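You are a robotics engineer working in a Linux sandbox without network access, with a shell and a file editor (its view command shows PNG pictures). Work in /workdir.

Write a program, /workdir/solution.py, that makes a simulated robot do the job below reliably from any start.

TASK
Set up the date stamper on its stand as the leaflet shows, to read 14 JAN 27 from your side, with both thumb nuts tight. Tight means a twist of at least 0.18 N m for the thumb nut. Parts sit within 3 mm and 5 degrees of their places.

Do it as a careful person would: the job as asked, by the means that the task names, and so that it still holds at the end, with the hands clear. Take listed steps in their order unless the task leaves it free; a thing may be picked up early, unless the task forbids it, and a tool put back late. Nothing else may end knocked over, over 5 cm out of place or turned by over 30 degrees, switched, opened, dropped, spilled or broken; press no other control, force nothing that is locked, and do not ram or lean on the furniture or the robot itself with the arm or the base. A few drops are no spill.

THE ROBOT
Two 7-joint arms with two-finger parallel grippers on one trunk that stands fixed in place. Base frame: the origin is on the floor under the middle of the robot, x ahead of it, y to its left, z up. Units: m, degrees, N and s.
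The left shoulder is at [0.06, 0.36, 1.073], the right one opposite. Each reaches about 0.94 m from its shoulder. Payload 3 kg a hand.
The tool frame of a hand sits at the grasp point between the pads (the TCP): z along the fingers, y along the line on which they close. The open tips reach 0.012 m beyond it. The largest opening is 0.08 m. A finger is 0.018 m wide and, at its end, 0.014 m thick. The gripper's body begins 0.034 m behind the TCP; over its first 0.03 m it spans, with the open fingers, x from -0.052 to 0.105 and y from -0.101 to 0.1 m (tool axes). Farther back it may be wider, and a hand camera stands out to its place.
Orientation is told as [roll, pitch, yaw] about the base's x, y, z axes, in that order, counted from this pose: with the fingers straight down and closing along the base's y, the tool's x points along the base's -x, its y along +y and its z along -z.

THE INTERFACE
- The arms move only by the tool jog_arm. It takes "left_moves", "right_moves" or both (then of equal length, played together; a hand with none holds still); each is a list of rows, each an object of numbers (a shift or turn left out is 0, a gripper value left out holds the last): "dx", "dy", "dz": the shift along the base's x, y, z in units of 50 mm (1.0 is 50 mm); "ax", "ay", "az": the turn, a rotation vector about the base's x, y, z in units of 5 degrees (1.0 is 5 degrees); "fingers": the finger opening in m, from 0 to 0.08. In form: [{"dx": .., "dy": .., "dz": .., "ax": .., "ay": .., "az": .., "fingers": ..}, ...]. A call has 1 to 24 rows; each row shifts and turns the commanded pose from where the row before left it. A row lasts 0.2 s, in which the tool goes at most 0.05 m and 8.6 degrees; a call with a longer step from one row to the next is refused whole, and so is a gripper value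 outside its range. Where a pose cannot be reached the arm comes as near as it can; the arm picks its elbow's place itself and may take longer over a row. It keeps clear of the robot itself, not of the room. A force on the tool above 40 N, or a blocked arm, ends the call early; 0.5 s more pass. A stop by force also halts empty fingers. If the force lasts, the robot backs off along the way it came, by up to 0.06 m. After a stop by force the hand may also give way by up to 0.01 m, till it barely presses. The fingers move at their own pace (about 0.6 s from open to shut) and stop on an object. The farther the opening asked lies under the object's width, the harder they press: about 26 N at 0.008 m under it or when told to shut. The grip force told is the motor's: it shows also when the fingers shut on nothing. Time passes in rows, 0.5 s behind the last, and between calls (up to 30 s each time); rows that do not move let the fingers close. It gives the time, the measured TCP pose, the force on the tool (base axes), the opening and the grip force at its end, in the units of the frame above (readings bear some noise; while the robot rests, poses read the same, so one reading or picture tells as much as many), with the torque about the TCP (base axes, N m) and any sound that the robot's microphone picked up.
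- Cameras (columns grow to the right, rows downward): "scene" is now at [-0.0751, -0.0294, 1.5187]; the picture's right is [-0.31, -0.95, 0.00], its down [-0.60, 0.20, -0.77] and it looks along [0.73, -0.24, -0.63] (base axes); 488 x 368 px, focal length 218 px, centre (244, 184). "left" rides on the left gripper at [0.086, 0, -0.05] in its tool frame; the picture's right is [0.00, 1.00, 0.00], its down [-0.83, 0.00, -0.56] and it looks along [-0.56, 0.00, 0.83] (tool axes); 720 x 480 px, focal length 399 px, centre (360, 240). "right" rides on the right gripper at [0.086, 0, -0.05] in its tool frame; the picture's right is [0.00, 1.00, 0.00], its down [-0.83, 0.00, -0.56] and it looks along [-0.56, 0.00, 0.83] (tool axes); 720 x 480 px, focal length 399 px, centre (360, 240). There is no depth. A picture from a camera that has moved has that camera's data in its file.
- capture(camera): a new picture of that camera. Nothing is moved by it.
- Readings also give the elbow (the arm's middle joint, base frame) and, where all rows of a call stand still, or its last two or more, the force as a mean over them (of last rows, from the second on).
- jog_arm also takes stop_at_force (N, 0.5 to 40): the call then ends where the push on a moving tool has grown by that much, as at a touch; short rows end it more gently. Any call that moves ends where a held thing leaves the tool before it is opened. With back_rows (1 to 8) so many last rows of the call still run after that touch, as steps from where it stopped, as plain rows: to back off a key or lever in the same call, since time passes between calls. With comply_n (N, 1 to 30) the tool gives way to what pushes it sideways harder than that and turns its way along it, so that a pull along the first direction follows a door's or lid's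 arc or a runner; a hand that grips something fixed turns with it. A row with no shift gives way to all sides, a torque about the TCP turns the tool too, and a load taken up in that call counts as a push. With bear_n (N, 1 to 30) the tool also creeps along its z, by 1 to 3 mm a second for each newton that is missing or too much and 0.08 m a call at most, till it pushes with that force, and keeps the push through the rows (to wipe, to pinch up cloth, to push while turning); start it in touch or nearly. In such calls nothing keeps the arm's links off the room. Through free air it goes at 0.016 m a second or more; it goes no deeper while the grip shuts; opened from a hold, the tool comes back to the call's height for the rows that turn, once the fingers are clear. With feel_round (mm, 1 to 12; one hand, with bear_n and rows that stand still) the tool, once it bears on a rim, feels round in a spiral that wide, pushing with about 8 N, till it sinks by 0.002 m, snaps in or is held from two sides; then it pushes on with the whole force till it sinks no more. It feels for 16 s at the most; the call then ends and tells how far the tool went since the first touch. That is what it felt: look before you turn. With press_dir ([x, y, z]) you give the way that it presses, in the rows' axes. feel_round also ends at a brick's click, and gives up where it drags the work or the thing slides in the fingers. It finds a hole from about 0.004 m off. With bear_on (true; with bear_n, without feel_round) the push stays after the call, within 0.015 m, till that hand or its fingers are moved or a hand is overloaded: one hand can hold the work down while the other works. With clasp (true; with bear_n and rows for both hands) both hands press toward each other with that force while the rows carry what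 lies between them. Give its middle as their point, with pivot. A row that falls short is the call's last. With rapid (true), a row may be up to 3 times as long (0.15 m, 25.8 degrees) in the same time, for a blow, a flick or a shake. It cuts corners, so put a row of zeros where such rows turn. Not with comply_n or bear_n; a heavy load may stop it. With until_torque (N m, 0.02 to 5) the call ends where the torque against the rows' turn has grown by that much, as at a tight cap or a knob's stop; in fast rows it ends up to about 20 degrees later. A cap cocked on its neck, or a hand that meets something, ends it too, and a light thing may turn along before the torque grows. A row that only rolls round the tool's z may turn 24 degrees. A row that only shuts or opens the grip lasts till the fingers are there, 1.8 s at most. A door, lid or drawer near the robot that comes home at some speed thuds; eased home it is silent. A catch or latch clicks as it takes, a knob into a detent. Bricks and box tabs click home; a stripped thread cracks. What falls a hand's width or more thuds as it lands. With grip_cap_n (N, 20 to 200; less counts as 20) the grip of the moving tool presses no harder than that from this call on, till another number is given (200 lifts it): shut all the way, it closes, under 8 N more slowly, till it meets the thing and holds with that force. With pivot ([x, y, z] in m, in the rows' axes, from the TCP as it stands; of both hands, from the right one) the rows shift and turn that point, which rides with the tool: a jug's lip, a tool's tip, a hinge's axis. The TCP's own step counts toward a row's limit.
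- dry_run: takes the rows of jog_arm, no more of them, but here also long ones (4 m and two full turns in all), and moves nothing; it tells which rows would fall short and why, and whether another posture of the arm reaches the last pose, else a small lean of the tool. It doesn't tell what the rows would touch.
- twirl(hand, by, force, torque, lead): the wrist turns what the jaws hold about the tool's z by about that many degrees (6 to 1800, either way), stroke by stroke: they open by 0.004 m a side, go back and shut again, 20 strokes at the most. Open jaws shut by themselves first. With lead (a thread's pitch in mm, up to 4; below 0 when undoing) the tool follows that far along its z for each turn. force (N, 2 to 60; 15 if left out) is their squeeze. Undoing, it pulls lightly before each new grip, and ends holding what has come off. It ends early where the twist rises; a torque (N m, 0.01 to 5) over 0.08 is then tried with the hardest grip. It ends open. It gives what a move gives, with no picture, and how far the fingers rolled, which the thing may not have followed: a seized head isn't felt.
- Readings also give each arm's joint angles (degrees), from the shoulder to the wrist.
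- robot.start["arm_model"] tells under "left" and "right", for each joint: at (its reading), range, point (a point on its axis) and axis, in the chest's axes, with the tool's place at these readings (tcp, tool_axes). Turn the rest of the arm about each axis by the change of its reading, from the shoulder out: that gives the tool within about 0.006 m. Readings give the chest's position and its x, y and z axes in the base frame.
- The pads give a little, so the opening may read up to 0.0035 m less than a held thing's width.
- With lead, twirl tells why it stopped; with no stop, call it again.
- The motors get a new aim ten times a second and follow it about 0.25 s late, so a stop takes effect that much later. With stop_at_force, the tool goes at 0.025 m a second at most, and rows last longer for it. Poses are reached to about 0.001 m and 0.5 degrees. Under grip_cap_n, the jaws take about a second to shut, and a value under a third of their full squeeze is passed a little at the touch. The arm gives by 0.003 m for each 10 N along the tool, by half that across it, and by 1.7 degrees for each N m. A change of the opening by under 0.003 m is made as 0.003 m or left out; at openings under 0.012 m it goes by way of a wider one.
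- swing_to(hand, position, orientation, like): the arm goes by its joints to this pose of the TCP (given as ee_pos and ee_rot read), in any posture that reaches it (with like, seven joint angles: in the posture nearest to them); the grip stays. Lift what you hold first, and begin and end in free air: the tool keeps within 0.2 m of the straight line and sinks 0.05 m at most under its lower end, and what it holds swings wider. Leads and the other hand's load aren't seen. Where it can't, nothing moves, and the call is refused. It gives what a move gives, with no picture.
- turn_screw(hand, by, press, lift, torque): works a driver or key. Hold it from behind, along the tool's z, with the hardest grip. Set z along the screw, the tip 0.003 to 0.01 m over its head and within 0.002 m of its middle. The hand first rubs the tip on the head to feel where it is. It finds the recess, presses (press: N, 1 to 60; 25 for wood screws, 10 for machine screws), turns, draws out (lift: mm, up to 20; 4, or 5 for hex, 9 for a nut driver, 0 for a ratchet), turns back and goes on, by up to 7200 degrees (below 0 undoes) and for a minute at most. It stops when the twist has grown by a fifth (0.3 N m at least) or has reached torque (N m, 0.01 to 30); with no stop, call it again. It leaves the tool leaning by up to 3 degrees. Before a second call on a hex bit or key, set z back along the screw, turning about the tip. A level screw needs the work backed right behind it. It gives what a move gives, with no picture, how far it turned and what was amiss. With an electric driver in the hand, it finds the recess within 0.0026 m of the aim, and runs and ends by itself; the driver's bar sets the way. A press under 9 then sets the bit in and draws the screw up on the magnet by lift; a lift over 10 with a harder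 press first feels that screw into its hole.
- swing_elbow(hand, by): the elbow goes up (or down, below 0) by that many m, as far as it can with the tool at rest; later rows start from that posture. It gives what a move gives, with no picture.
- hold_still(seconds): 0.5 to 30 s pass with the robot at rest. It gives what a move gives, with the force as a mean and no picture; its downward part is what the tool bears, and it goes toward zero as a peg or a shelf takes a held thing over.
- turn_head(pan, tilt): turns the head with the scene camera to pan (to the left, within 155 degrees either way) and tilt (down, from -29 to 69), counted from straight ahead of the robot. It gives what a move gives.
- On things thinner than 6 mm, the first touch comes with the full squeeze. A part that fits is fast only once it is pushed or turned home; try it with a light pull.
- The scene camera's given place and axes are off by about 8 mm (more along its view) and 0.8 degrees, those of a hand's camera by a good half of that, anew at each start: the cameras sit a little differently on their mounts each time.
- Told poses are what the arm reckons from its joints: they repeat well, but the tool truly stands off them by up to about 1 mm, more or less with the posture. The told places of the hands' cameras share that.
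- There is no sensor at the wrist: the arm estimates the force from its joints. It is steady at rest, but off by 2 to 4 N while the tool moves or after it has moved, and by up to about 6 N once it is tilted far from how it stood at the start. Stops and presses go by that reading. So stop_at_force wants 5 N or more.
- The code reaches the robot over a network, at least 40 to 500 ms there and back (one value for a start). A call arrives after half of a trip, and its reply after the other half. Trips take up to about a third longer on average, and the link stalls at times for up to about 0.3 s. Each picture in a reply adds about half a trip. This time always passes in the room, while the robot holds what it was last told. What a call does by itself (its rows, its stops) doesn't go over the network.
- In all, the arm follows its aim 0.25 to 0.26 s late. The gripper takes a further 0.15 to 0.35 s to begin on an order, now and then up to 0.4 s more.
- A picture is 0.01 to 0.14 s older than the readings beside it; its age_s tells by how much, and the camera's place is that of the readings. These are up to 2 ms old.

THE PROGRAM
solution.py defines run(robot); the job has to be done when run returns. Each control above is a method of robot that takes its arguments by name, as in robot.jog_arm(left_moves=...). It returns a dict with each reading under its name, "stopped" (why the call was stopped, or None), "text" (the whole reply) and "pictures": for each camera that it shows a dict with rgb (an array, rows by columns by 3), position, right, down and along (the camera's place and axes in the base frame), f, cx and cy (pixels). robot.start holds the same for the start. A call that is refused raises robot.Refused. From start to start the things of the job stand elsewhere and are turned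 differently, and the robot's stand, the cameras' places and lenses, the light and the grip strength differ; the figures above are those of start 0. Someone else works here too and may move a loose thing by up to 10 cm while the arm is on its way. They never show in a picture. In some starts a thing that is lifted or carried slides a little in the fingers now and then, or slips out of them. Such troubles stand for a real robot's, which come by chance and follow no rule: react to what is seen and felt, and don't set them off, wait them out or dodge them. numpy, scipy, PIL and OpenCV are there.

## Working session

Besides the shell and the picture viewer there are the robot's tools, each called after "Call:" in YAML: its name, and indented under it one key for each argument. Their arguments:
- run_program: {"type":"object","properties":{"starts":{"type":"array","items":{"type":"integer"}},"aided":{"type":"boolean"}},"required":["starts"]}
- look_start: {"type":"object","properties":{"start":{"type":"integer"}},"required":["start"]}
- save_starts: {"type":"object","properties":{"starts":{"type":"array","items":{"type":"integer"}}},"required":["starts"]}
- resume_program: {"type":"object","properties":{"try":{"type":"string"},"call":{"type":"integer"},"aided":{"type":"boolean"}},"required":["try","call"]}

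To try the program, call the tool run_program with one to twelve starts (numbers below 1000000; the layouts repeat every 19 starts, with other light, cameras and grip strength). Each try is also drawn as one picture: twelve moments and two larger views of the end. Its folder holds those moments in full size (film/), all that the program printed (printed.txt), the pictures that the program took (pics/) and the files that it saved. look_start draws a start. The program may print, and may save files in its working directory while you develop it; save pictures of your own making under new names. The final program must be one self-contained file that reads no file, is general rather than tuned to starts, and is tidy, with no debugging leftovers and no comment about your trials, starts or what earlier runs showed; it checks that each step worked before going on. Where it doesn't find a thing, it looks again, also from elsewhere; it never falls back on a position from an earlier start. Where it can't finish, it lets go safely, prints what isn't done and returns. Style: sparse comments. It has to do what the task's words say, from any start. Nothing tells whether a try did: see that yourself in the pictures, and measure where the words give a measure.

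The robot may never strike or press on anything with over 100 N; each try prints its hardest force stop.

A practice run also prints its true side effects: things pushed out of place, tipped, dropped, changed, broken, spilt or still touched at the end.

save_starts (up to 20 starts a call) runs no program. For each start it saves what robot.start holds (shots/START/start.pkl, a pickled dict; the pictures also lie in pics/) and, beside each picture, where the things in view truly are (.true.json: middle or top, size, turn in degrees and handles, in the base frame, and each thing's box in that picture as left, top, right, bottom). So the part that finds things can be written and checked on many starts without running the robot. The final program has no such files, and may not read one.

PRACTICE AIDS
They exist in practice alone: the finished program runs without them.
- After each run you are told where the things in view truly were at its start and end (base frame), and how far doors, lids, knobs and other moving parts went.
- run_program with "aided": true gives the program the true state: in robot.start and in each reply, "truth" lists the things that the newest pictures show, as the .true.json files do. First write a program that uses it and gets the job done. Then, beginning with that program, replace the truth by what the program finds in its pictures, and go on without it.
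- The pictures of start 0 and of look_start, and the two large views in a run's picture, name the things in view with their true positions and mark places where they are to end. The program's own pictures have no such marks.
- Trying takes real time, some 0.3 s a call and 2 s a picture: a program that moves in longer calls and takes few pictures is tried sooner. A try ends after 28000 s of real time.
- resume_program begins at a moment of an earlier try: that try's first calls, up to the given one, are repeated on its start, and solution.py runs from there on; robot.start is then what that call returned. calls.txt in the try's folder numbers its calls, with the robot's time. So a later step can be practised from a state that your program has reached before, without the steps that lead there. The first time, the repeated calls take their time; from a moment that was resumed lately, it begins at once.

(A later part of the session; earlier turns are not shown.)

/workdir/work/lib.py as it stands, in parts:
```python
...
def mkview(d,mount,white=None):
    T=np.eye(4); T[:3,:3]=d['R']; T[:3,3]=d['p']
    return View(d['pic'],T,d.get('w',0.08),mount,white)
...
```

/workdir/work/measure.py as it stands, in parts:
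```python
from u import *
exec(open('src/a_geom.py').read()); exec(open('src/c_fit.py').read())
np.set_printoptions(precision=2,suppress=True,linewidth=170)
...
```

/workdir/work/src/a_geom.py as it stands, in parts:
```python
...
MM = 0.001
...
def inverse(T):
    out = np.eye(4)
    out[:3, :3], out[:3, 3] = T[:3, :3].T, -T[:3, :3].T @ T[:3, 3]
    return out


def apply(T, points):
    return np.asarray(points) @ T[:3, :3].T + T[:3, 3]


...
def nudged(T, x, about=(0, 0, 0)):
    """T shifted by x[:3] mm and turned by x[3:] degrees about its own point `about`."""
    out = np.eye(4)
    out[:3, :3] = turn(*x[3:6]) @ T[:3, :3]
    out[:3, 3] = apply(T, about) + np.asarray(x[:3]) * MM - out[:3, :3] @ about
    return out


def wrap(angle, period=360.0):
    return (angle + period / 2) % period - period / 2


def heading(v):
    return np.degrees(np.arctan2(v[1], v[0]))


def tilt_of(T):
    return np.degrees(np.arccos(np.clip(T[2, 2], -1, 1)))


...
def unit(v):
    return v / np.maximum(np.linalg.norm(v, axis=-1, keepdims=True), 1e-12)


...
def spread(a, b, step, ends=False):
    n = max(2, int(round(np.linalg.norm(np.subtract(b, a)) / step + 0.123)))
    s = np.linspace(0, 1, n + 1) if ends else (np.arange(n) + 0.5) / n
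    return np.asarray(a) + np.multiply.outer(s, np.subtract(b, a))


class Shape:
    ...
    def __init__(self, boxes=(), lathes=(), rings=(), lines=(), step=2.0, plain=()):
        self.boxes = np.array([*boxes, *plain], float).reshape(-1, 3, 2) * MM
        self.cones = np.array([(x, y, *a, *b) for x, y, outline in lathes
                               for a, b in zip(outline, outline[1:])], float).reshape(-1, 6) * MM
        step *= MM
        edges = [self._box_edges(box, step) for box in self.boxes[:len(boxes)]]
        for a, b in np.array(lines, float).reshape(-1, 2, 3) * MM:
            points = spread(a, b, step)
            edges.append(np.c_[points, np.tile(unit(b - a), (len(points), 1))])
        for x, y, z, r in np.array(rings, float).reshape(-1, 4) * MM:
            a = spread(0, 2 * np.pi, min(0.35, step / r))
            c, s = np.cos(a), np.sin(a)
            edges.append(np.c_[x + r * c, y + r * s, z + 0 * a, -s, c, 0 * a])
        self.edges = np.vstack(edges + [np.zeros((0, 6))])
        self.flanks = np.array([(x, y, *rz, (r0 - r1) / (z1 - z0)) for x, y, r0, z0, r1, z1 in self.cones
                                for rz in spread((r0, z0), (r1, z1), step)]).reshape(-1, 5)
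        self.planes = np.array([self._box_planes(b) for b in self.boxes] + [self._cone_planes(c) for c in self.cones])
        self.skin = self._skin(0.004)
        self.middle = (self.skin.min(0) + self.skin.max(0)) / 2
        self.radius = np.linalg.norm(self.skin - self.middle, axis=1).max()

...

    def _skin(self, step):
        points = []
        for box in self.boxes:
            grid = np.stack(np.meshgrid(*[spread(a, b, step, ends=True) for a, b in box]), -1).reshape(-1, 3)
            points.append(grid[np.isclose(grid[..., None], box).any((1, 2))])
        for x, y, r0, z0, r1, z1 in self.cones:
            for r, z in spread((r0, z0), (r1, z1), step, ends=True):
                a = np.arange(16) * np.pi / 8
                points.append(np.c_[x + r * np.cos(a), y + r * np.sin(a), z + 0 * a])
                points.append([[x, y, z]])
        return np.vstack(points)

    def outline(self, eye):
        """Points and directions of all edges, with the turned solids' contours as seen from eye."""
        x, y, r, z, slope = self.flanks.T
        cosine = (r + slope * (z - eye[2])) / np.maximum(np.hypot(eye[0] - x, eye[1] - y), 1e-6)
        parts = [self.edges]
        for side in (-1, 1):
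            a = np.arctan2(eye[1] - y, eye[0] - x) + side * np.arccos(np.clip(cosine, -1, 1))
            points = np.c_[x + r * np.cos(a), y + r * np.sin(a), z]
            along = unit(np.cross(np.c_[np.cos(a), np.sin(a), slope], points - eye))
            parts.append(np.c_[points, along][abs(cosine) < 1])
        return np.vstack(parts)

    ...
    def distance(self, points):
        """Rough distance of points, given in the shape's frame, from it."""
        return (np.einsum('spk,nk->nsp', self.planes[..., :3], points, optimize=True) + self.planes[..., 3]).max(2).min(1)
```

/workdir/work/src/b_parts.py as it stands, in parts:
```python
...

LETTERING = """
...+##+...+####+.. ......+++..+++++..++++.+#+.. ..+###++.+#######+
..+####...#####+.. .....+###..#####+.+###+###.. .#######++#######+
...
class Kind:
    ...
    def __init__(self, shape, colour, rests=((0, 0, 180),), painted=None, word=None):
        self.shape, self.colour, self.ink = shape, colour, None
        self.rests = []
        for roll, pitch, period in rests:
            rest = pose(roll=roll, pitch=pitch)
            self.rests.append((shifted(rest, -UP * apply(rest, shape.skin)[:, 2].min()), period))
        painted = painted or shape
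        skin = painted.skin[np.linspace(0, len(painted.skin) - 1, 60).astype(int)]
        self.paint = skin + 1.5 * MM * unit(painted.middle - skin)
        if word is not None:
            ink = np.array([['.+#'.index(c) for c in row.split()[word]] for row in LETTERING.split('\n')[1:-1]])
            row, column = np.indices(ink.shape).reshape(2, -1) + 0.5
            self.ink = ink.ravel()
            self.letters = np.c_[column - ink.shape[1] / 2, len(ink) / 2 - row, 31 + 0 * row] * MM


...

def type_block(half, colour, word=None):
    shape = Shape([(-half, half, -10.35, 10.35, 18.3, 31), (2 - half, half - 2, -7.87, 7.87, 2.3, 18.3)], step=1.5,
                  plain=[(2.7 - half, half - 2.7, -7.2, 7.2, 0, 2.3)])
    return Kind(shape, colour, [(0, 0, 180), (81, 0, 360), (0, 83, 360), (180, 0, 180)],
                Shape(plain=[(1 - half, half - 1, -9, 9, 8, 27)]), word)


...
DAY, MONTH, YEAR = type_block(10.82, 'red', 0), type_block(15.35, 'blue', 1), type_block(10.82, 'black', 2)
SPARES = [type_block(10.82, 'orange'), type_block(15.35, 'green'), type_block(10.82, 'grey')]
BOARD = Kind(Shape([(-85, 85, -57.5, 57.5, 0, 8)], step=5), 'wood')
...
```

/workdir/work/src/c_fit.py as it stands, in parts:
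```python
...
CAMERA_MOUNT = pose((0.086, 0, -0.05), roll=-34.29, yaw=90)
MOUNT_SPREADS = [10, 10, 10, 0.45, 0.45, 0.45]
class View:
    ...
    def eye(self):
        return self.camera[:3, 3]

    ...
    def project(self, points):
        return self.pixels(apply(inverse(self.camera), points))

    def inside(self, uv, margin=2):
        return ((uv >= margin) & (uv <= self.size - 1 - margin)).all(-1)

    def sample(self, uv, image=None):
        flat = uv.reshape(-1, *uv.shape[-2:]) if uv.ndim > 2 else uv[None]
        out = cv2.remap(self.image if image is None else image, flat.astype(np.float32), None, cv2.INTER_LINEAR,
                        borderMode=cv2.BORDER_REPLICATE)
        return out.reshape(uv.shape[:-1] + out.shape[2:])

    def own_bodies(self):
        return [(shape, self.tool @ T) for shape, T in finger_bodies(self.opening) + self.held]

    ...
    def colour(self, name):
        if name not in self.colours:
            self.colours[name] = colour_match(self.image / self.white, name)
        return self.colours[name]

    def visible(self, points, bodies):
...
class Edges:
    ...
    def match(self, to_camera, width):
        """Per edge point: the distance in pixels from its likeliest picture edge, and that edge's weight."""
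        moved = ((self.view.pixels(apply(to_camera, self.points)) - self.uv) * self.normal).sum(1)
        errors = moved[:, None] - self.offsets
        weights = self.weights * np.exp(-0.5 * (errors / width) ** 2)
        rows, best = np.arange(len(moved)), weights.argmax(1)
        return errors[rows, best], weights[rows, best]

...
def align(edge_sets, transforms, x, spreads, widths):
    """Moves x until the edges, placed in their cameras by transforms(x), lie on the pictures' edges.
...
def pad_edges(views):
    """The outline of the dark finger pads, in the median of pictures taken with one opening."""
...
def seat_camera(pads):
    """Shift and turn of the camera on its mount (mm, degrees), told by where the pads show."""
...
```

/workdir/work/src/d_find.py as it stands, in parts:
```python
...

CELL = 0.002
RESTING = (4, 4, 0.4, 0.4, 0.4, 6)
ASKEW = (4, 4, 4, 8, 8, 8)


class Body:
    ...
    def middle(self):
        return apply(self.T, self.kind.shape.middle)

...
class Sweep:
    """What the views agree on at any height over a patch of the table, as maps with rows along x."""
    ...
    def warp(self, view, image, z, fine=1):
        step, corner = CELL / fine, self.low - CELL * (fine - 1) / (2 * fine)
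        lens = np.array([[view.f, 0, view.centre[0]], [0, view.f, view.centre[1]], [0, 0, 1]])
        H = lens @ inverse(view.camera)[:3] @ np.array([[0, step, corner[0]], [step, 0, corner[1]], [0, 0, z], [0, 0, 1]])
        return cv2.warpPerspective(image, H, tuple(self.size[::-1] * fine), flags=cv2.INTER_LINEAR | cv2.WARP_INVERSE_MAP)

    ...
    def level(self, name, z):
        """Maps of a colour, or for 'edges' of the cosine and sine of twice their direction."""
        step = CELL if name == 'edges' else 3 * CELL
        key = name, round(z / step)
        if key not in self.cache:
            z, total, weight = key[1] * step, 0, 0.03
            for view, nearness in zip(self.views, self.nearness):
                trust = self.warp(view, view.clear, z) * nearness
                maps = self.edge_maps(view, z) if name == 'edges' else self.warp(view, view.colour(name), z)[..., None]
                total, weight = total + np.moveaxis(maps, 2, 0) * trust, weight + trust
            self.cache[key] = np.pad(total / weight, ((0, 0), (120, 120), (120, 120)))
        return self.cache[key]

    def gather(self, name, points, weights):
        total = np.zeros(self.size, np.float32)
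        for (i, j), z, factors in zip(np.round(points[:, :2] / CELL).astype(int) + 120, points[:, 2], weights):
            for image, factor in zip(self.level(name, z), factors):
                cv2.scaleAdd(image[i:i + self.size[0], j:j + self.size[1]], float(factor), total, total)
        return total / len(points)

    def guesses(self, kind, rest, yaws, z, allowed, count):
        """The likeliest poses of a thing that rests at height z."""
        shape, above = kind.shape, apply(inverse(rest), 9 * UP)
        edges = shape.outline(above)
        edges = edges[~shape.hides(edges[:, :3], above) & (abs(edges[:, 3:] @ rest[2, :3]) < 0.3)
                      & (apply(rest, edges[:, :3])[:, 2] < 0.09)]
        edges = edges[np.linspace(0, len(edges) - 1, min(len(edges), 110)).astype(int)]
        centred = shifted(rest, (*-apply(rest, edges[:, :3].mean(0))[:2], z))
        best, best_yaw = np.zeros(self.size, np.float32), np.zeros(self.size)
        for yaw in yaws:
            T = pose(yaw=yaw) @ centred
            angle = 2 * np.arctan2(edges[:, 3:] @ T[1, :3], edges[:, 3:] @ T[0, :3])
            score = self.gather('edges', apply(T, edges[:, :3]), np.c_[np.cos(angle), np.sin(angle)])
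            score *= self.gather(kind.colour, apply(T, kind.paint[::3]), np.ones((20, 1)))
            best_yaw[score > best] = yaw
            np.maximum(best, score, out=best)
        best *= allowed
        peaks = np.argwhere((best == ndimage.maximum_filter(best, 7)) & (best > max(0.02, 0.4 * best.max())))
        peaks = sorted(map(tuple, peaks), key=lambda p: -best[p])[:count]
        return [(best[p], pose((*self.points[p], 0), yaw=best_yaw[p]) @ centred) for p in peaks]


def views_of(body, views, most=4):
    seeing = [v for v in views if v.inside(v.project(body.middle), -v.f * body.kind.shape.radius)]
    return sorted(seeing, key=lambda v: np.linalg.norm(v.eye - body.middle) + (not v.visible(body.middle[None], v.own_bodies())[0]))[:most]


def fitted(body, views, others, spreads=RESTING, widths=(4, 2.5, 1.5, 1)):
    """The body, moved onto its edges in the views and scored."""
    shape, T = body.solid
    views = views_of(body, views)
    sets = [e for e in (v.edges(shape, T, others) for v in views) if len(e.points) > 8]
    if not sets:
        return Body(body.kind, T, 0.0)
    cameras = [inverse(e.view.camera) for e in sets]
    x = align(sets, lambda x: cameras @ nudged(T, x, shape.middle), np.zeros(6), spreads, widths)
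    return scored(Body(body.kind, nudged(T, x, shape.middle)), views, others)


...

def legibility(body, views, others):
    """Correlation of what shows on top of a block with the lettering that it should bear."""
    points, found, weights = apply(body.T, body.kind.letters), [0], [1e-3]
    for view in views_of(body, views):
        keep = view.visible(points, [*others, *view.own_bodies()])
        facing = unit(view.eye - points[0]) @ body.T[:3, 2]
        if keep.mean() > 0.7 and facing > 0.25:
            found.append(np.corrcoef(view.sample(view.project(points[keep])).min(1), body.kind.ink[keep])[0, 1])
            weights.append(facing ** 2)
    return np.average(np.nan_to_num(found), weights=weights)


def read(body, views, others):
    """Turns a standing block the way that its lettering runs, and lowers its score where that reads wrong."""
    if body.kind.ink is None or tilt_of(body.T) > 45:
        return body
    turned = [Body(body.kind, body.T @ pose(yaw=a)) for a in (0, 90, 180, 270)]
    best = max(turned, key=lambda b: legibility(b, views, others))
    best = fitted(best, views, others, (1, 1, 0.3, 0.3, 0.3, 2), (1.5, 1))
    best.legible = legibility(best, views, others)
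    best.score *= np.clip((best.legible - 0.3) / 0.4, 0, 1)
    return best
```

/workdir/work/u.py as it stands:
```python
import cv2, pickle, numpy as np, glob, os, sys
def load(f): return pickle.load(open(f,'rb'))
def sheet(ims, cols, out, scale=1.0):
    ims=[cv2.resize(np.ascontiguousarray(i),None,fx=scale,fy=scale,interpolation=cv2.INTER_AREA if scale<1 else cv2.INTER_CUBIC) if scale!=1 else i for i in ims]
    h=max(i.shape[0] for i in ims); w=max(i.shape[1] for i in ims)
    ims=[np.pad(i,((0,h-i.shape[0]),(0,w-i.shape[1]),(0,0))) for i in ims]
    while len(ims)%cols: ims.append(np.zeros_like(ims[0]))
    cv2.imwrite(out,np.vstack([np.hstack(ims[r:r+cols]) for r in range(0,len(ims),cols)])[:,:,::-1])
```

```bash
cd /workdir/work; python3 - <<'E'
p='src/a_geom.py'; s=open(p).read()
old=s[s.index("    def _skin(self, step):"):s.index("    def outline(self, eye):")]
new='''    def surface(self, step):
        points = []
        for box in self.boxes:
            grid = np.stack(np.meshgrid(*[spread(a, b, step, ends=True) for a, b in box]), -1).reshape(-1, 3)
            points.append(grid[np.isclose(grid[..., None], box).any((1, 2))])
        for x, y, r0, z0, r1, z1 in self.cones:
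            corners = (0, z0), (r0, z0), (r1, z1), (0, z1)
            for r, z in np.vstack([spread(a, b, step, ends=True) for a, b in zip(corners, corners[1:])]):
                a = spread(0, 2 * np.pi, step / max(r, step))
                points.append(np.c_[x + r * np.cos(a), y + r * np.sin(a), z + 0 * a])
        return np.vstack(points)

    @functools.cached_property
    def cloud(self):
        return self.surface(1.4 * MM)

'''
s=s.replace(old,new).replace("self._skin(0.004)","self.surface(5 * MM)")
open(p,'w').write(s)

p='src/d_find.py'; s=open(p).read()
s=s.replace('''RESTING = (4, 4, 0.4, 0.4, 0.4, 6)
ASKEW = (4, 4, 4, 8, 8, 8)
''','''SURE, LIKELY = 0.5, 0.36
FLAT = (4, 4, 0.02, 0.02, 0.02, 6)
ASKEW = (4, 4, 4, 8, 8, 8)
''')
s=s.replace('''            score *= self.gather(kind.colour, apply(T, kind.paint[::3]), np.ones((20, 1)))''','''            score *= np.minimum(2 * self.gather(kind.colour, apply(T, kind.paint[::3]), np.ones((20, 1))), 1)''')
old=s[s.index("def fitted("):s.index("def legibility")]
new='''def fitted(body, views, others, spreads=FLAT, slack=3.0, axes=np.eye(4)):
    """The body, moved onto its edges in the views and scored. It may begin about `slack` mm off."""
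    shape, T = body.solid
    views = views_of(body, views)
    sets = [e for e in (v.edges(shape, T, others) for v in views) if len(e.points) > 8]
    if not sets:
        return Body(body.kind, T, 0.0)
    cameras, start = [inverse(e.view.camera) @ axes for e in sets], inverse(axes) @ T
    widths = np.geomspace(max(1.5, slack * sets[0].view.scale(body.middle)), 1, 5)
    x = align(sets, lambda x: cameras @ nudged(start, x, shape.middle), np.zeros(6), spreads, widths)
    return scored(Body(body.kind, axes @ nudged(start, x, shape.middle)), views, others)


def scored(body, views, others):
    """Scores a body by the share of its edges that show, and by its colour."""
    edges, colours = [[0]], [[0]]
    for view in views:
        T, width = inverse(view.camera) @ body.T, max(1.2, 0.5 * view.scale(body.middle))
        edges.append(view.edges(*body.solid, others).search(T, 3 * width).match(T, width)[1])
        paint = apply(body.T, body.kind.paint)
        paint = paint[view.visible(paint, [*others, *view.own_bodies()])]
        if len(paint):
            colours.append(view.sample(view.project(paint), view.colour(body.kind.colour)))
    edges, colours = np.concatenate(edges), np.concatenate(colours)
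    body.score = edges.sum() / (len(edges) + 10) * (min(1.0, colours.mean() / 0.5) if len(colours) > 10 else 1)
    return body


'''
s=s.replace(old,new)
s=s.replace('''    best = fitted(best, views, others, (1, 1, 0.3, 0.3, 0.3, 2), (1.5, 1))
    best.legible = legibility(best, views, others)
    best.score *= np.clip((best.legible - 0.3) / 0.4, 0, 1)
''','''    best = fitted(best, views, others, slack=0.7)
    best.score *= np.clip((legibility(best, views, others) - 0.3) / 0.4, 0, 1)
''')
open(p,'w').write(s)
p='src/c_fit.py'; s=open(p).read()
s=s.replace('''    def inside(self''','''    def scale(self, point):
        """Pixels to the millimetre at that point."""
        return self.f * MM / np.linalg.norm(point - self.eye)

    def inside(self''')
open(p,'w').write(s)
E
cat > src/e_scene.py <<'E'


# ---------------------------------------------------------------- the scene

KINDS = {'leaflet': LEAFLET, 'stand': STAND, 'board': BOARD, 'frame': FRAME, 'handle': HANDLE, 'day': DAY, 'month': MONTH,
         'first nut': NUT, 'second nut': NUT, 'spare day': SPARES[0], 'spare month': SPARES[1], 'year': YEAR,
         'spare year': SPARES[2]}
WORKPLACE = np.array([(0.5, -0.84), (1.02, 0.2)])


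class Relief:
    """The height of the table and the things on it, cell by cell."""
    LOW, SIZE = np.array([0.2, -1.1]), (520, 780)
    POINTS = LOW + np.moveaxis(np.indices(SIZE), 0, -1) * CELL

    def __init__(self, table, solids, margin=0.0, clutter=None):
        self.z = np.full(self.SIZE, table, np.float32)
        if clutter is not None:
            self.z[clutter] += 45 * MM
        for shape, T in solids:
            points = apply(T, shape.cloud)
            np.maximum.at(self.z, self.cells(points), points[:, 2].astype(np.float32))
        self.z = grown(self.z, margin)

    @classmethod
    def cells(cls, points):
        return tuple(np.clip(((points[..., k] - cls.LOW[k]) / CELL + 0.5).astype(np.int32), 0, cls.SIZE[k] - 1) for k in (0, 1))

    def gap(self, points):
        return (points[..., 2] - self.z[self.cells(points)]).min(-1)


def grown(image, margin):
    size = 2 * int(round(margin / CELL)) + 1
    return cv2.dilate(image.astype(np.float32), cv2.getStructuringElement(cv2.MORPH_ELLIPSE, (size, size)))


class Scene:
    def __init__(self):
        self.table, self.front = 0.73, 0.6
        self.bodies = {}
        self.clutter = np.zeros(Relief.SIZE, bool)

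    def solids(self, *without):
        return [body.solid for name, body in self.bodies.items() if name not in without]

    def relief(self, margin, *without, cautious=False):
        return Relief(self.table, self.solids(*without), margin, self.clutter if cautious else None)

    def confirm(self, name, views, slack=3.0):
        """Corrects a thing's pose if it shows about where it is believed to be."""
        others = self.solids(name)
        body = read(fitted(self.bodies[name], views, others, slack=slack), views, others)
        if body.score >= LIKELY:
            self.bodies[name] = body
        return body.score >= LIKELY

    def search(self, name, sweep):
        """Looks for a thing all over the sweep, in any way that it can rest on the table or on other things."""
        kind, others, views = KINDS[name], self.solids(name), sweep.views
        ground = Relief(self.table, others).z[Relief.cells(sweep.points)]
        levels = [self.table] + [T[2, 3] + shape.boxes[0, 2, 1] for shape, T in others
                                 if shape in (BOARD.shape, STAND.shape, FRAME.shape) and kind.shape.radius < 0.09]
        best = Body(kind, np.eye(4), 0.0)
        for (rest, period), z in itertools.product(kind.rests, levels):
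            allowed = grown(abs(ground - z) < 2 * MM, 4 * MM)
            if not allowed.any() or best.score > SURE:
                continue
            yaws = np.arange(-120, -60, 1.5) if kind is LEAFLET else np.arange(0, period, min(12, 0.17 / kind.shape.radius))
            for _, T in sweep.guesses(kind, rest, yaws, z, allowed, 8):
                body = fitted(Body(kind, T), views, others, slack=8 if kind is LEAFLET else 3)
                if body.score > 0.6 * LIKELY:
                    askew = fitted(body, views, others, ASKEW, slack=2)
                    body = read(askew if askew.score > body.score + 0.08 else body, views, others)
                if body.score > best.score and not self.overlaps(body, name):
                    best = body
        self.bodies.pop(name, None)
        if best.score >= LIKELY:
            self.bodies[name] = best
        return name in self.bodies

    def overlaps(self, body, name):
        points = apply(body.T, np.r_[body.kind.shape.skin, body.kind.paint])
        return any(shape.distance(apply(inverse(T), points)).min() < -2.5 * MM for shape, T in self.solids(name))

    def chart(self, sweep):
        """Finds the table's front edge, and marks what looks unlike the table and is none of the known things."""
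        across = sweep.level('edges', self.table)[0, 120:-120, 120:-120].mean(1)
        self.front = sweep.low[0] + CELL * across[:int(0.17 / CELL)].argmin()
        odd, seen = 0, 0
        for view, nearness in zip(sweep.views, sweep.nearness):
            trust = sweep.warp(view, view.clear, self.table) * nearness
            light = sweep.warp(view, view.image.mean(2), self.table)
            usual = cv2.medianBlur(light.astype(np.uint8), 61)
            unlike = (sweep.warp(view, view.colour('grey'), self.table) < 0.3) | (light > 1.3 * usual)
            odd, seen = odd + trust * unlike, seen + trust
        odd = ndimage.binary_opening((odd > 0.55 * seen + 0.01) & (sweep.points[..., 0] > self.front + 0.01), iterations=2)
        self.clutter[Relief.cells(sweep.points)] = odd
        self.clutter &= self.relief(14 * MM).z < self.table + MM

    def free_spots(self, name, shoulder, count=4):
        """Roomy places on the table, well within reach, to put a thing down."""
        points = Relief.POINTS
        free = (self.relief(0, name, cautious=True).z < self.table + MM) & (points[..., 0] > self.front + 0.01)
        free &= (points[..., 1] > WORKPLACE[0, 1] + 0.08) & (points[..., 1] < 0)
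        room = ndimage.distance_transform_edt(free) * CELL
        merit = np.minimum(room, KINDS[name].shape.radius + 0.03)
        merit -= 0.02 * np.linalg.norm(points - self.bodies[name].middle[:2], axis=2)
        merit[(np.linalg.norm(points - shoulder[:2], axis=2) > 0.74) | (room < 0.025)] = -1
        spots = []
        while len(spots) < count and merit.max() > -1:
            spots.append(points[np.unravel_index(merit.argmax(), merit.shape)])
            merit[np.linalg.norm(points - spots[-1], axis=2) < 0.06] = -1
        return spots


def calibrate(scene, views, pads, x):
    """Fits the camera's seat, the table's height and the things' places to all views at once."""
    names = [name for name in scene.bodies if name != 'leaflet']
    sets = [(k, view.edges(*scene.bodies[name].solid, scene.solids(name)))
            for k, name in enumerate(names) for view in views_of(scene.bodies[name], views, 5)]
    sets = [(k, edges) for k, edges in sets if len(edges.points) > 8]

    def places(x):
        return [nudged(scene.bodies[name].T, (dx, dy, x[6], 0, 0, yaw)) for name, (dx, dy, yaw) in zip(names, x[7:].reshape(-1, 3))]

    def transforms(x):
        camera, bodies = inverse(nudged(CAMERA_MOUNT, x)), places(x)
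        return [camera] + [camera @ inverse(edges.view.tool) @ bodies[k] for k, edges in sets]

    x = align([pads] + [edges for _, edges in sets], transforms, np.r_[x, np.zeros(1 + 3 * len(names))],
              MOUNT_SPREADS + [5] + [3] * 3 * len(names), (3, 2, 1.5, 1, 1))
    for name, T in zip(names, places(x)):
        scene.bodies[name].T = T
    scene.table += x[6] * MM
    return nudged(CAMERA_MOUNT, x)


def table_colour(views, table):
    grid = np.stack(np.meshgrid(np.arange(0.6, 0.8, 0.01), np.arange(-0.75, 0.1, 0.01), [table]), -1).reshape(-1, 3)
    colours = np.vstack([v.sample(v.project(grid[v.visible(grid, v.own_bodies())])) for v in views])
    light = colours.mean(1, keepdims=True) + 1
    return np.median(colours / light, 0) * np.median(light)
E
cat > t1.py <<'E'
from lib import *
ims=[]
for s in map(int,sys.argv[1:]):
    mount=CAMERA_MOUNT.copy(); white=np.ones(3,np.float32); t=time.time()
    V=[mkview(load(f'../runs/008_start{s}/v{k:02d}.pkl'),mount,white) for k in range(8)]
    sc=Scene(); pads=pad_edges(V); x=seat_camera(pads)
    mount[:]=nudged(CAMERA_MOUNT,x); white[:]=table_colour(V,sc.table)
    tr=load(f'fit{s}.pkl')[1]
    sw=Sweep(V,*WORKPLACE); out=[]
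    for name in KINDS: sc.search(name,sw)
    mount[:]=calibrate(sc,V,pads,x); sc.chart(sw)
    for name in KINDS:
        b=sc.bodies.get(name)
        if b is None: out.append(name+' MISSING'); continue
        n,q=min(tr,key=lambda q:np.linalg.norm(b.T[:3,3]-q[1][:3,3]))
        out.append(f"{name} {b.score:.2f} d{np.linalg.norm(b.T[:3,3]-q[:3,3])/MM:.1f} a{wrap(heading(b.T[:,0])-heading(q[:,0])):.0f} t{tilt_of(b.T):.0f};")
    print(s,f'{time.time()-t:.0f}s table {sc.table:.4f} front {sc.front:.3f}',*out)
    z=sc.relief(0).z; im=np.dstack([np.clip((z-0.72)*4000,0,255)]*3).astype(np.uint8); im[sc.clutter]=(255,0,0)
    for p in sc.free_spots('day',np.array([.06,-.36,1.07])): i,j=Relief.cells(p); cv2.circle(im,(int(j),int(i)),4,(0,255,0),-1)
    ims.append(im[150:420,120:670][::-1,::-1])
    pickle.dump((sc.table,sc.front,{n:b.T for n,b in sc.bodies.items()},sc.clutter),open(f'scene{s}.pkl','wb'))
sheet(ims,2,'v0.png')
E
python3 t1.py 2 4 12 13 16 17
```

```text
2 21s table 0.7304 front 0.550 leaflet 0.55 d70.0 a-0 t61; stand 0.47 d0.3 a180 t0; board 0.55 d0.4 a180 t0; frame 0.58 d0.3 a-180 t0; handle 0.52 d0.4 a-180 t0; day 0.53 d0.3 a-2 t0; month 0.45 d0.4 a-0 t0; first nut 0.58 d0.3 a44 t0; second nut 0.57 d0.5 a-73 t0; spare day 0.49 d0.3 a180 t0; spare month 0.53 d0.3 a-180 t0; year 0.57 d4.5 a-1 t8; spare year 0.53 d68.2 a-89 t4;
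4 15s table 0.7295 front 0.550 leaflet 0.73 d106.2 a15 t61; stand 0.60 d0.3 a-180 t0; board 0.61 d0.3 a-180 t0; frame 0.65 d0.2 a180 t0; handle 0.61 d0.2 a-180 t0; day 0.63 d0.3 a0 t0; month 0.63 d102.3 a68 t83; first nut 0.67 d0.3 a-39 t0; second nut 0.63 d0.2 a59 t0; spare day 0.56 d0.3 a180 t0; spare month 0.64 d0.2 a180 t0; year 0.64 d0.2 a-0 t0; spare year 0.59 d0.2 a180 t0;
12 11s table 0.7292 front 0.600 leaflet 0.77 d68.8 a-6 t61; stand 0.58 d0.2 a-180 t0; board 0.58 d0.4 a180 t0; frame 0.72 d0.2 a180 t0; handle 0.60 d0.3 a-0 t0; day 0.64 d0.4 a-0 t0; month 0.59 d0.2 a0 t0; first nut 0.68 d0.3 a172 t0; second nut 0.67 d0.3 a159 t0; spare day 0.55 d0.2 a180 t0; spare month 0.59 d0.2 a180 t0; year 0.63 d0.3 a0 t0; spare year 0.55 d140.8 a-124 t0;
13 11s table 0.7295 front 0.548 leaflet 0.75 d77.5 a7 t61; stand 0.57 d0.2 a-180 t0; board 0.60 d0.2 a-180 t0; frame 0.58 d0.2 a-0 t0; handle 0.65 d0.2 a-180 t0; day 0.68 d0.2 a-0 t0; month 0.60 d0.2 a-0 t0; first nut 0.67 d0.2 a90 t0; second nut 0.64 d0.2 a37 t0; spare day 0.57 d0.2 a180 t0; spare month 0.58 d0.2 a180 t0; year 0.65 d0.2 a0 t0; spare year 0.59 d0.2 a180 t0;
16 23s table 0.7291 front 0.548 leaflet 0.75 d109.1 a-5 t61; stand 0.62 d0.2 a-180 t0; board 0.64 d0.2 a-180 t0; frame 0.70 d0.3 a-0 t0; handle 0.62 d0.3 a-180 t0; day 0.64 d0.2 a-0 t0; month 0.64 d0.9 a0 t0; first nut 0.67 d0.2 a59 t0; second nut 0.64 d0.3 a77 t0; spare day 0.58 d2.3 a90 t3; spare month 0.65 d0.1 a-180 t0; year 0.48 d0.1 a0 t0; spare year 0.62 d0.1 a-180 t0;
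17 22s table 0.7306 front 0.546 leaflet 0.73 d97.7 a-107 t61; stand 0.46 d1.2 a-0 t0; board 0.57 d2.1 a180 t1; frame 0.71 d1.2 a0 t0; handle 0.56 d1.4 a180 t0; day 0.68 d1.9 a1 t0; month 0.67 d1.7 a-1 t7; first nut 0.57 d1.2 a-147 t0; second nut 0.53 d1.3 a111 t0; spare day 0.47 d2.2 a180 t0; spare month 0.57 d2.1 a179 t0; year 0.50 d1.2 a0 t0; spare year 0.50 d2.1 a91 t0;
```

View /workdir/work/v0.png

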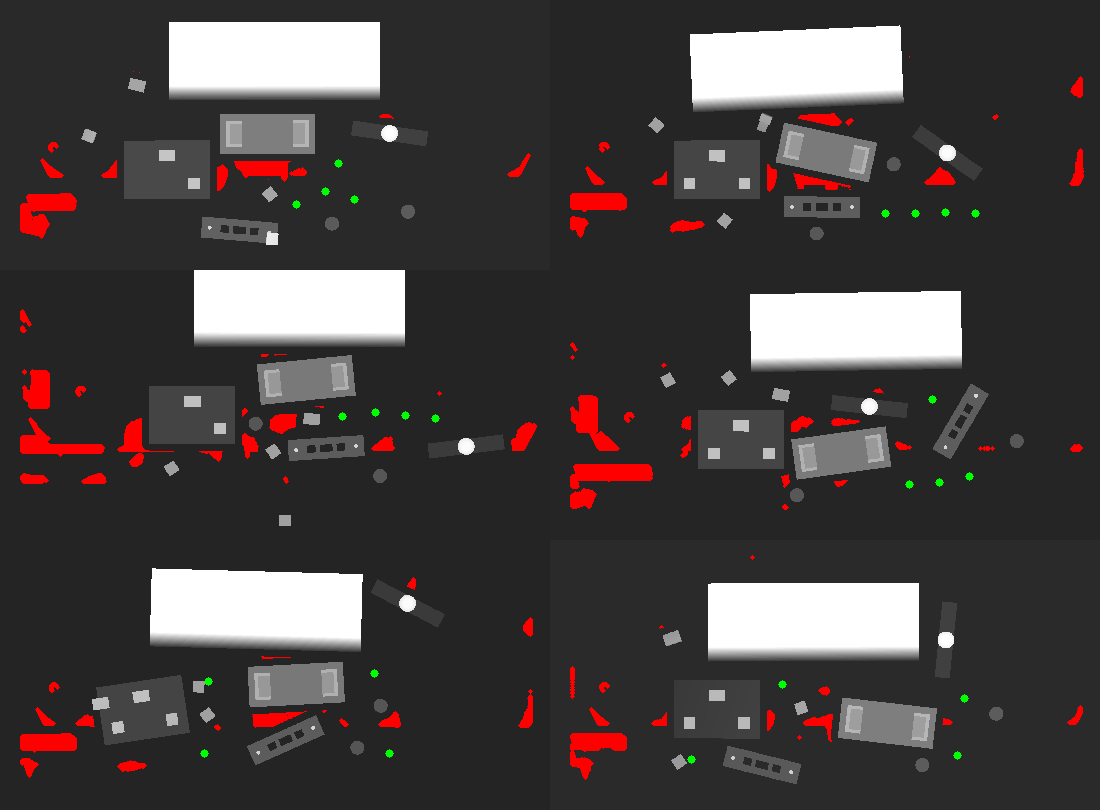

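```bash
cd /workdir/work; cat > t2.py <<'E'
from lib import *
import collections
S=collections.defaultdict(list)
for s in (4,12,13,16,17):
    mount,B=load(f'fit{s}.pkl')
    V=[mkview(load(f'../runs/008_start{s}/v{k:02d}.pkl'),mount) for k in range(11)]
    board=[T for n,T in B if n=='type board'][0]
    for n,T in B:
        if 'block' not in n: continue
        l=apply(inverse(board),T[:3,3])[:2]/MM
        if min(np.linalg.norm(l-q) for q in [(-55,-28),(55,-28),(0,27)])>4: continue
        sh=(MONTH if 'month' in n else DAY).shape
        x,y=np.meshgrid(np.arange(-17,17,0.125)+1/16,-np.arange(-12,12,0.125)-1/16)
        P=np.stack([x,y,0*x+31],-1)*MM
        for v in V:
            eye=apply(inverse(T),v.eye)
            if np.linalg.norm(eye)>0.36: continue
            p=apply(T,P)
            if unit(eye)[2]>0.5 and v.visible(p[::8,::8].reshape(-1,3),v.own_bodies()).all():
                e=v.edges(sh,T); x_=align([e],lambda x:[inverse(v.camera)@nudged(T,x)],np.zeros(6),[1,1,.1,.1,.1,.3],(1.5,1))
                im=v.sample(v.project(apply(nudged(T,x_),P))).min(2); a,b=np.percentile(im[24:-24,64:-64],[10,90]); S[n].append((im-a)/(b-a))
rows=[]
for n,h in (('day block',9),('month block',14),('year block',9)):
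    m=cv2.resize(np.mean(S[n],0),(34,24),interpolation=cv2.INTER_AREA)
    rows.append([''.join('#' if a>0.66 else '+' if a>0.28 else '.' for a in r[17-h:17+h]) for r in m[4:20]])
txt=[' '.join(r) for r in zip(*rows)]
p='src/b_parts.py'; s=open(p).read()
a=s.index('LETTERING = """')+len('LETTERING = """\n'); b=s.index('"""',a)
old=s[a:b].strip('\n').split('\n')
s=s[:a]+'\n'.join(old+txt)+'\n'+s[b:]
s=s.replace("""            ink = np.array([['.+#'.index(c) for c in row.split()[word]] for row in LETTERING.split('\\n')[1:-1]])
""","""            rows = LETTERING.split()[word % 3::3][16 * (word // 3):][:16]
            ink = np.array([['.+#'.index(c) for c in row] for row in rows])
""")
s=s.replace("type_block(10.82, 'orange'), type_block(15.35, 'green'), type_block(10.82, 'grey')","type_block(10.82, 'orange', 3), type_block(15.35, 'green', 4), type_block(10.82, 'grey', 5)")
s=s.replace("def type_block(half, colour, word=None)","def type_block(half, colour, word)")
open(p,'w').write(s); print('\n'.join(txt))
E
python3 t2.py
python3 - <<'E'
p='src/e_scene.py'; s=open(p).read()
s=s.replace('''    def search(self, name, sweep):
        """Looks for a thing all over the sweep, in any way that it can rest on the table or on other things."""
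''','''    def search(self, name, sweep, plainly=False):
        """Looks for a thing all over the sweep: plainly standing on the table, or in any way that it can rest."""
''')
s=s.replace('''        for (rest, period), z in itertools.product(kind.rests, levels):
            allowed = grown(abs(ground - z) < 2 * MM, 4 * MM)
''','''        for (rest, period), z in list(itertools.product(kind.rests, levels))[:1 if plainly else None]:
            allowed = grown(abs(ground - z) < 2 * MM, 4 * MM) * (sweep.points[..., 0] > self.front)
''')
s=s.replace('''                if body.score > 0.6 * LIKELY:
                    askew = fitted(body, views, others, ASKEW, slack=2)
                    body = read(askew if askew.score > body.score + 0.08 else body, views, others)
''','''                if body.score > 0.6 * LIKELY and not plainly:
                    askew = fitted(body, views, others, ASKEW, slack=2)
                    body = read(askew if askew.score > body.score + 0.1 else body, views, others)
''')
old=s[s.index("    def chart(self"):s.index("    def free_spots")]
new='''    def find_front(self, sweep):
        across = sweep.level('edges', self.table)[0, BORDER:-BORDER, BORDER:-BORDER].mean(1)
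        self.front = sweep.low[0] + CELL * across[:int(0.17 / CELL)].argmin()

    def find_clutter(self, sweep):
        """Marks what has not the table's colour and is none of the known things."""
        plain = sweep.level('grey', self.table)[0, BORDER:-BORDER, BORDER:-BORDER] > 0.2
        self.clutter[Relief.cells(sweep.points)] = ndimage.binary_opening(~plain, iterations=3)
        self.clutter &= (self.relief(14 * MM).z < self.table + MM) & (Relief.POINTS[..., 0] > self.front + 0.01)

'''
s=s.replace(old,new).replace("self.table, self.front = 0.73, 0.6","self.table, self.front = 0.73, 0.0")
open(p,'w').write(s)
p='src/d_find.py'; s=open(p).read()
s=s.replace("((0, 0), (120, 120), (120, 120))","((0, 0), (BORDER, BORDER), (BORDER, BORDER))").replace(".astype(int) + 120",".astype(int) + BORDER").replace("CELL = 0.002\n","CELL, BORDER = 0.002, 120\n")
open(p,'w').write(s)
p='t1.py'; s=open(p).read()
s=s.replace('''    for name in KINDS: sc.search(name,sw)
    mount[:]=calibrate(sc,V,pads,x); sc.chart(sw)
''','''    for name in ('stand','board','frame','handle'): sc.search(name,sw,True)
    mount[:]=calibrate(sc,V,pads,x); sc.bodies={}
    sw=Sweep(V,*WORKPLACE); sc.find_front(sw)
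    for name in KINDS: sc.search(name,sw)
    mount[:]=calibrate(sc,V,pads,x); sc.find_clutter(sw)
''').replace(''' a{wrap(heading(b.T[:,0])-heading(q[:,0])):.0f}''',''' a{wrap(heading(b.T[:,0])-heading(q[:,0]),360 if b.kind.ink is not None else 1):.0f}''')
open(p,'w').write(s)
E
python3 t1.py 2 4 12 13 16 17
```

```text
...+###++######+.. ...######++#####++#####+.... ..+###+....+###+..
..+####+#######+.. ..+######+######++######+... .+######..+######.
.+#####+#######+.. ..+######+######++#######... .#######++#######+
.+#####+###++++... ..+###++++###++..+###+###... +###+###++###+###+
..+####+####+++... ..+###+...###+...+##++###... +###.+###+##+.+#+.
...+###+#######+.. ..+###++++###+...+###+###... +###.+###+###.....
...+###+#######+.. ..+######+#####+++######+... .++++###++######+.
...+###+###+####.. ..+######+######++######+... ....+###++#######.
...+###++++++###.. ..+####+++######++###+###... ...+###+.+#######+
...+###++++++###+. ..+###+...###++..+###+###+.. ...###+..+##++###+
...+###+###++###+. ..+###....###+...+###+###+.. ..+###...+##+.###+
...+###+###++###.. ..+###....###+...+###+###+.. .+###+...+##+.###+
...+###+########.. ..+###....####++++###+###+.. .####+++++###+###+
...+###+#######+.. ..+###+...######++#######... +#######++#######.
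...+###++######+.. ...###....######++######+... +#######+.+#####+.
...++++..++#++.... ...+#+....++#+++++++++++.... .+++++++...+++++..
2 34s table 0.7304 front 0.550 leaflet 0.62 d69.1 a-0 t61; stand 0.48 d0.3 a0 t0; board 0.55 d0.3 a-0 t0; frame 0.63 d0.2 a0 t0; handle 0.54 d0.3 a0 t0; day 0.56 d0.3 a-2 t0; month 0.50 d0.3 a-0 t0; first nut 0.60 d0.4 a-0 t0; second nut 0.57 d0.2 a-0 t0; spare day 0.50 d0.3 a-0 t0; spare month 0.52 d0.3 a0 t0; year 0.54 d0.2 a0 t0; spare year 0.48 d0.2 a0 t0;
4 23s table 0.7294 front 0.550 leaflet 0.73 d106.1 a-0 t61; stand 0.60 d0.3 a0 t0; board 0.62 d0.3 a0 t0; frame 0.65 d0.2 a-0 t0; handle 0.62 d0.2 a0 t0; day 0.63 d0.3 a0 t0; month 0.64 d102.3 a68 t83; first nut 0.68 d0.3 a0 t0; second nut 0.64 d0.2 a0 t0; spare day 0.57 d0.3 a-0 t0; spare month 0.64 d0.2 a-0 t0; year 0.64 d0.2 a-0 t0; spare year 0.60 d0.2 a-0 t0;
12 21s table 0.7292 front 0.600 leaflet 0.75 d69.4 a0 t61; stand 0.59 d0.2 a0 t0; board 0.61 d0.4 a-0 t0; frame 0.73 d0.2 a-0 t0; handle 0.63 d0.3 a-0 t0; day 0.67 d0.4 a0 t0; month 0.60 d0.2 a0 t0; first nut 0.69 d0.3 a0 t0; second nut 0.68 d0.3 a0 t0; spare day 0.58 d0.2 a-0 t0; spare month 0.64 d0.1 a-0 t0; year 0.67 d0.3 a1 t0; spare year 0.62 d0.1 a0 t0;
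13 20s table 0.7295 front 0.548 leaflet 0.76 d77.5 a0 t61; stand 0.58 d0.2 a0 t0; board 0.64 d0.2 a0 t0; frame 0.63 d0.2 a-0 t0; handle 0.67 d0.3 a0 t0; day 0.70 d0.2 a-0 t0; month 0.60 d0.2 a-0 t0; first nut 0.66 d0.3 a0 t0; second nut 0.66 d0.2 a-0 t0; spare day 0.58 d0.2 a0 t0; spare month 0.60 d0.2 a-0 t0; year 0.67 d0.2 a0 t0; spare year 0.62 d0.2 a-0 t0;
16 20s table 0.7290 front 0.548 leaflet 0.75 d108.7 a0 t61; stand 0.64 d0.2 a0 t0; board 0.65 d0.2 a0 t0; frame 0.74 d0.3 a-0 t0; handle 0.66 d0.2 a0 t0; day 0.68 d0.2 a-0 t0; month 0.67 d0.8 a0 t1; first nut 0.70 d0.2 a-0 t0; second nut 0.66 d0.3 a-0 t0; spare day 0.64 d0.2 a-0 t0; spare month 0.66 d0.1 a0 t0; year 0.53 d0.2 a0 t0; spare year 0.61 d0.1 a0 t0;
17 19s table 0.7295 front 0.548 leaflet 0.72 d99.3 a-0 t61; stand 0.53 d0.1 a-0 t0; board 0.61 d0.1 a0 t0; frame 0.74 d0.1 a-0 t0; handle 0.64 d0.0 a0 t0; day 0.67 d0.0 a1 t0; month 0.62 d0.0 a0 t0; first nut 0.67 d0.1 a0 t0; second nut 0.63 d0.0 a-0 t0; spare day 0.58 d0.2 a-0 t0; spare month 0.64 d0.0 a0 t0; year 0.60 d0.2 a0 t0; spare year 0.58 d0.1 a0 t0;
```

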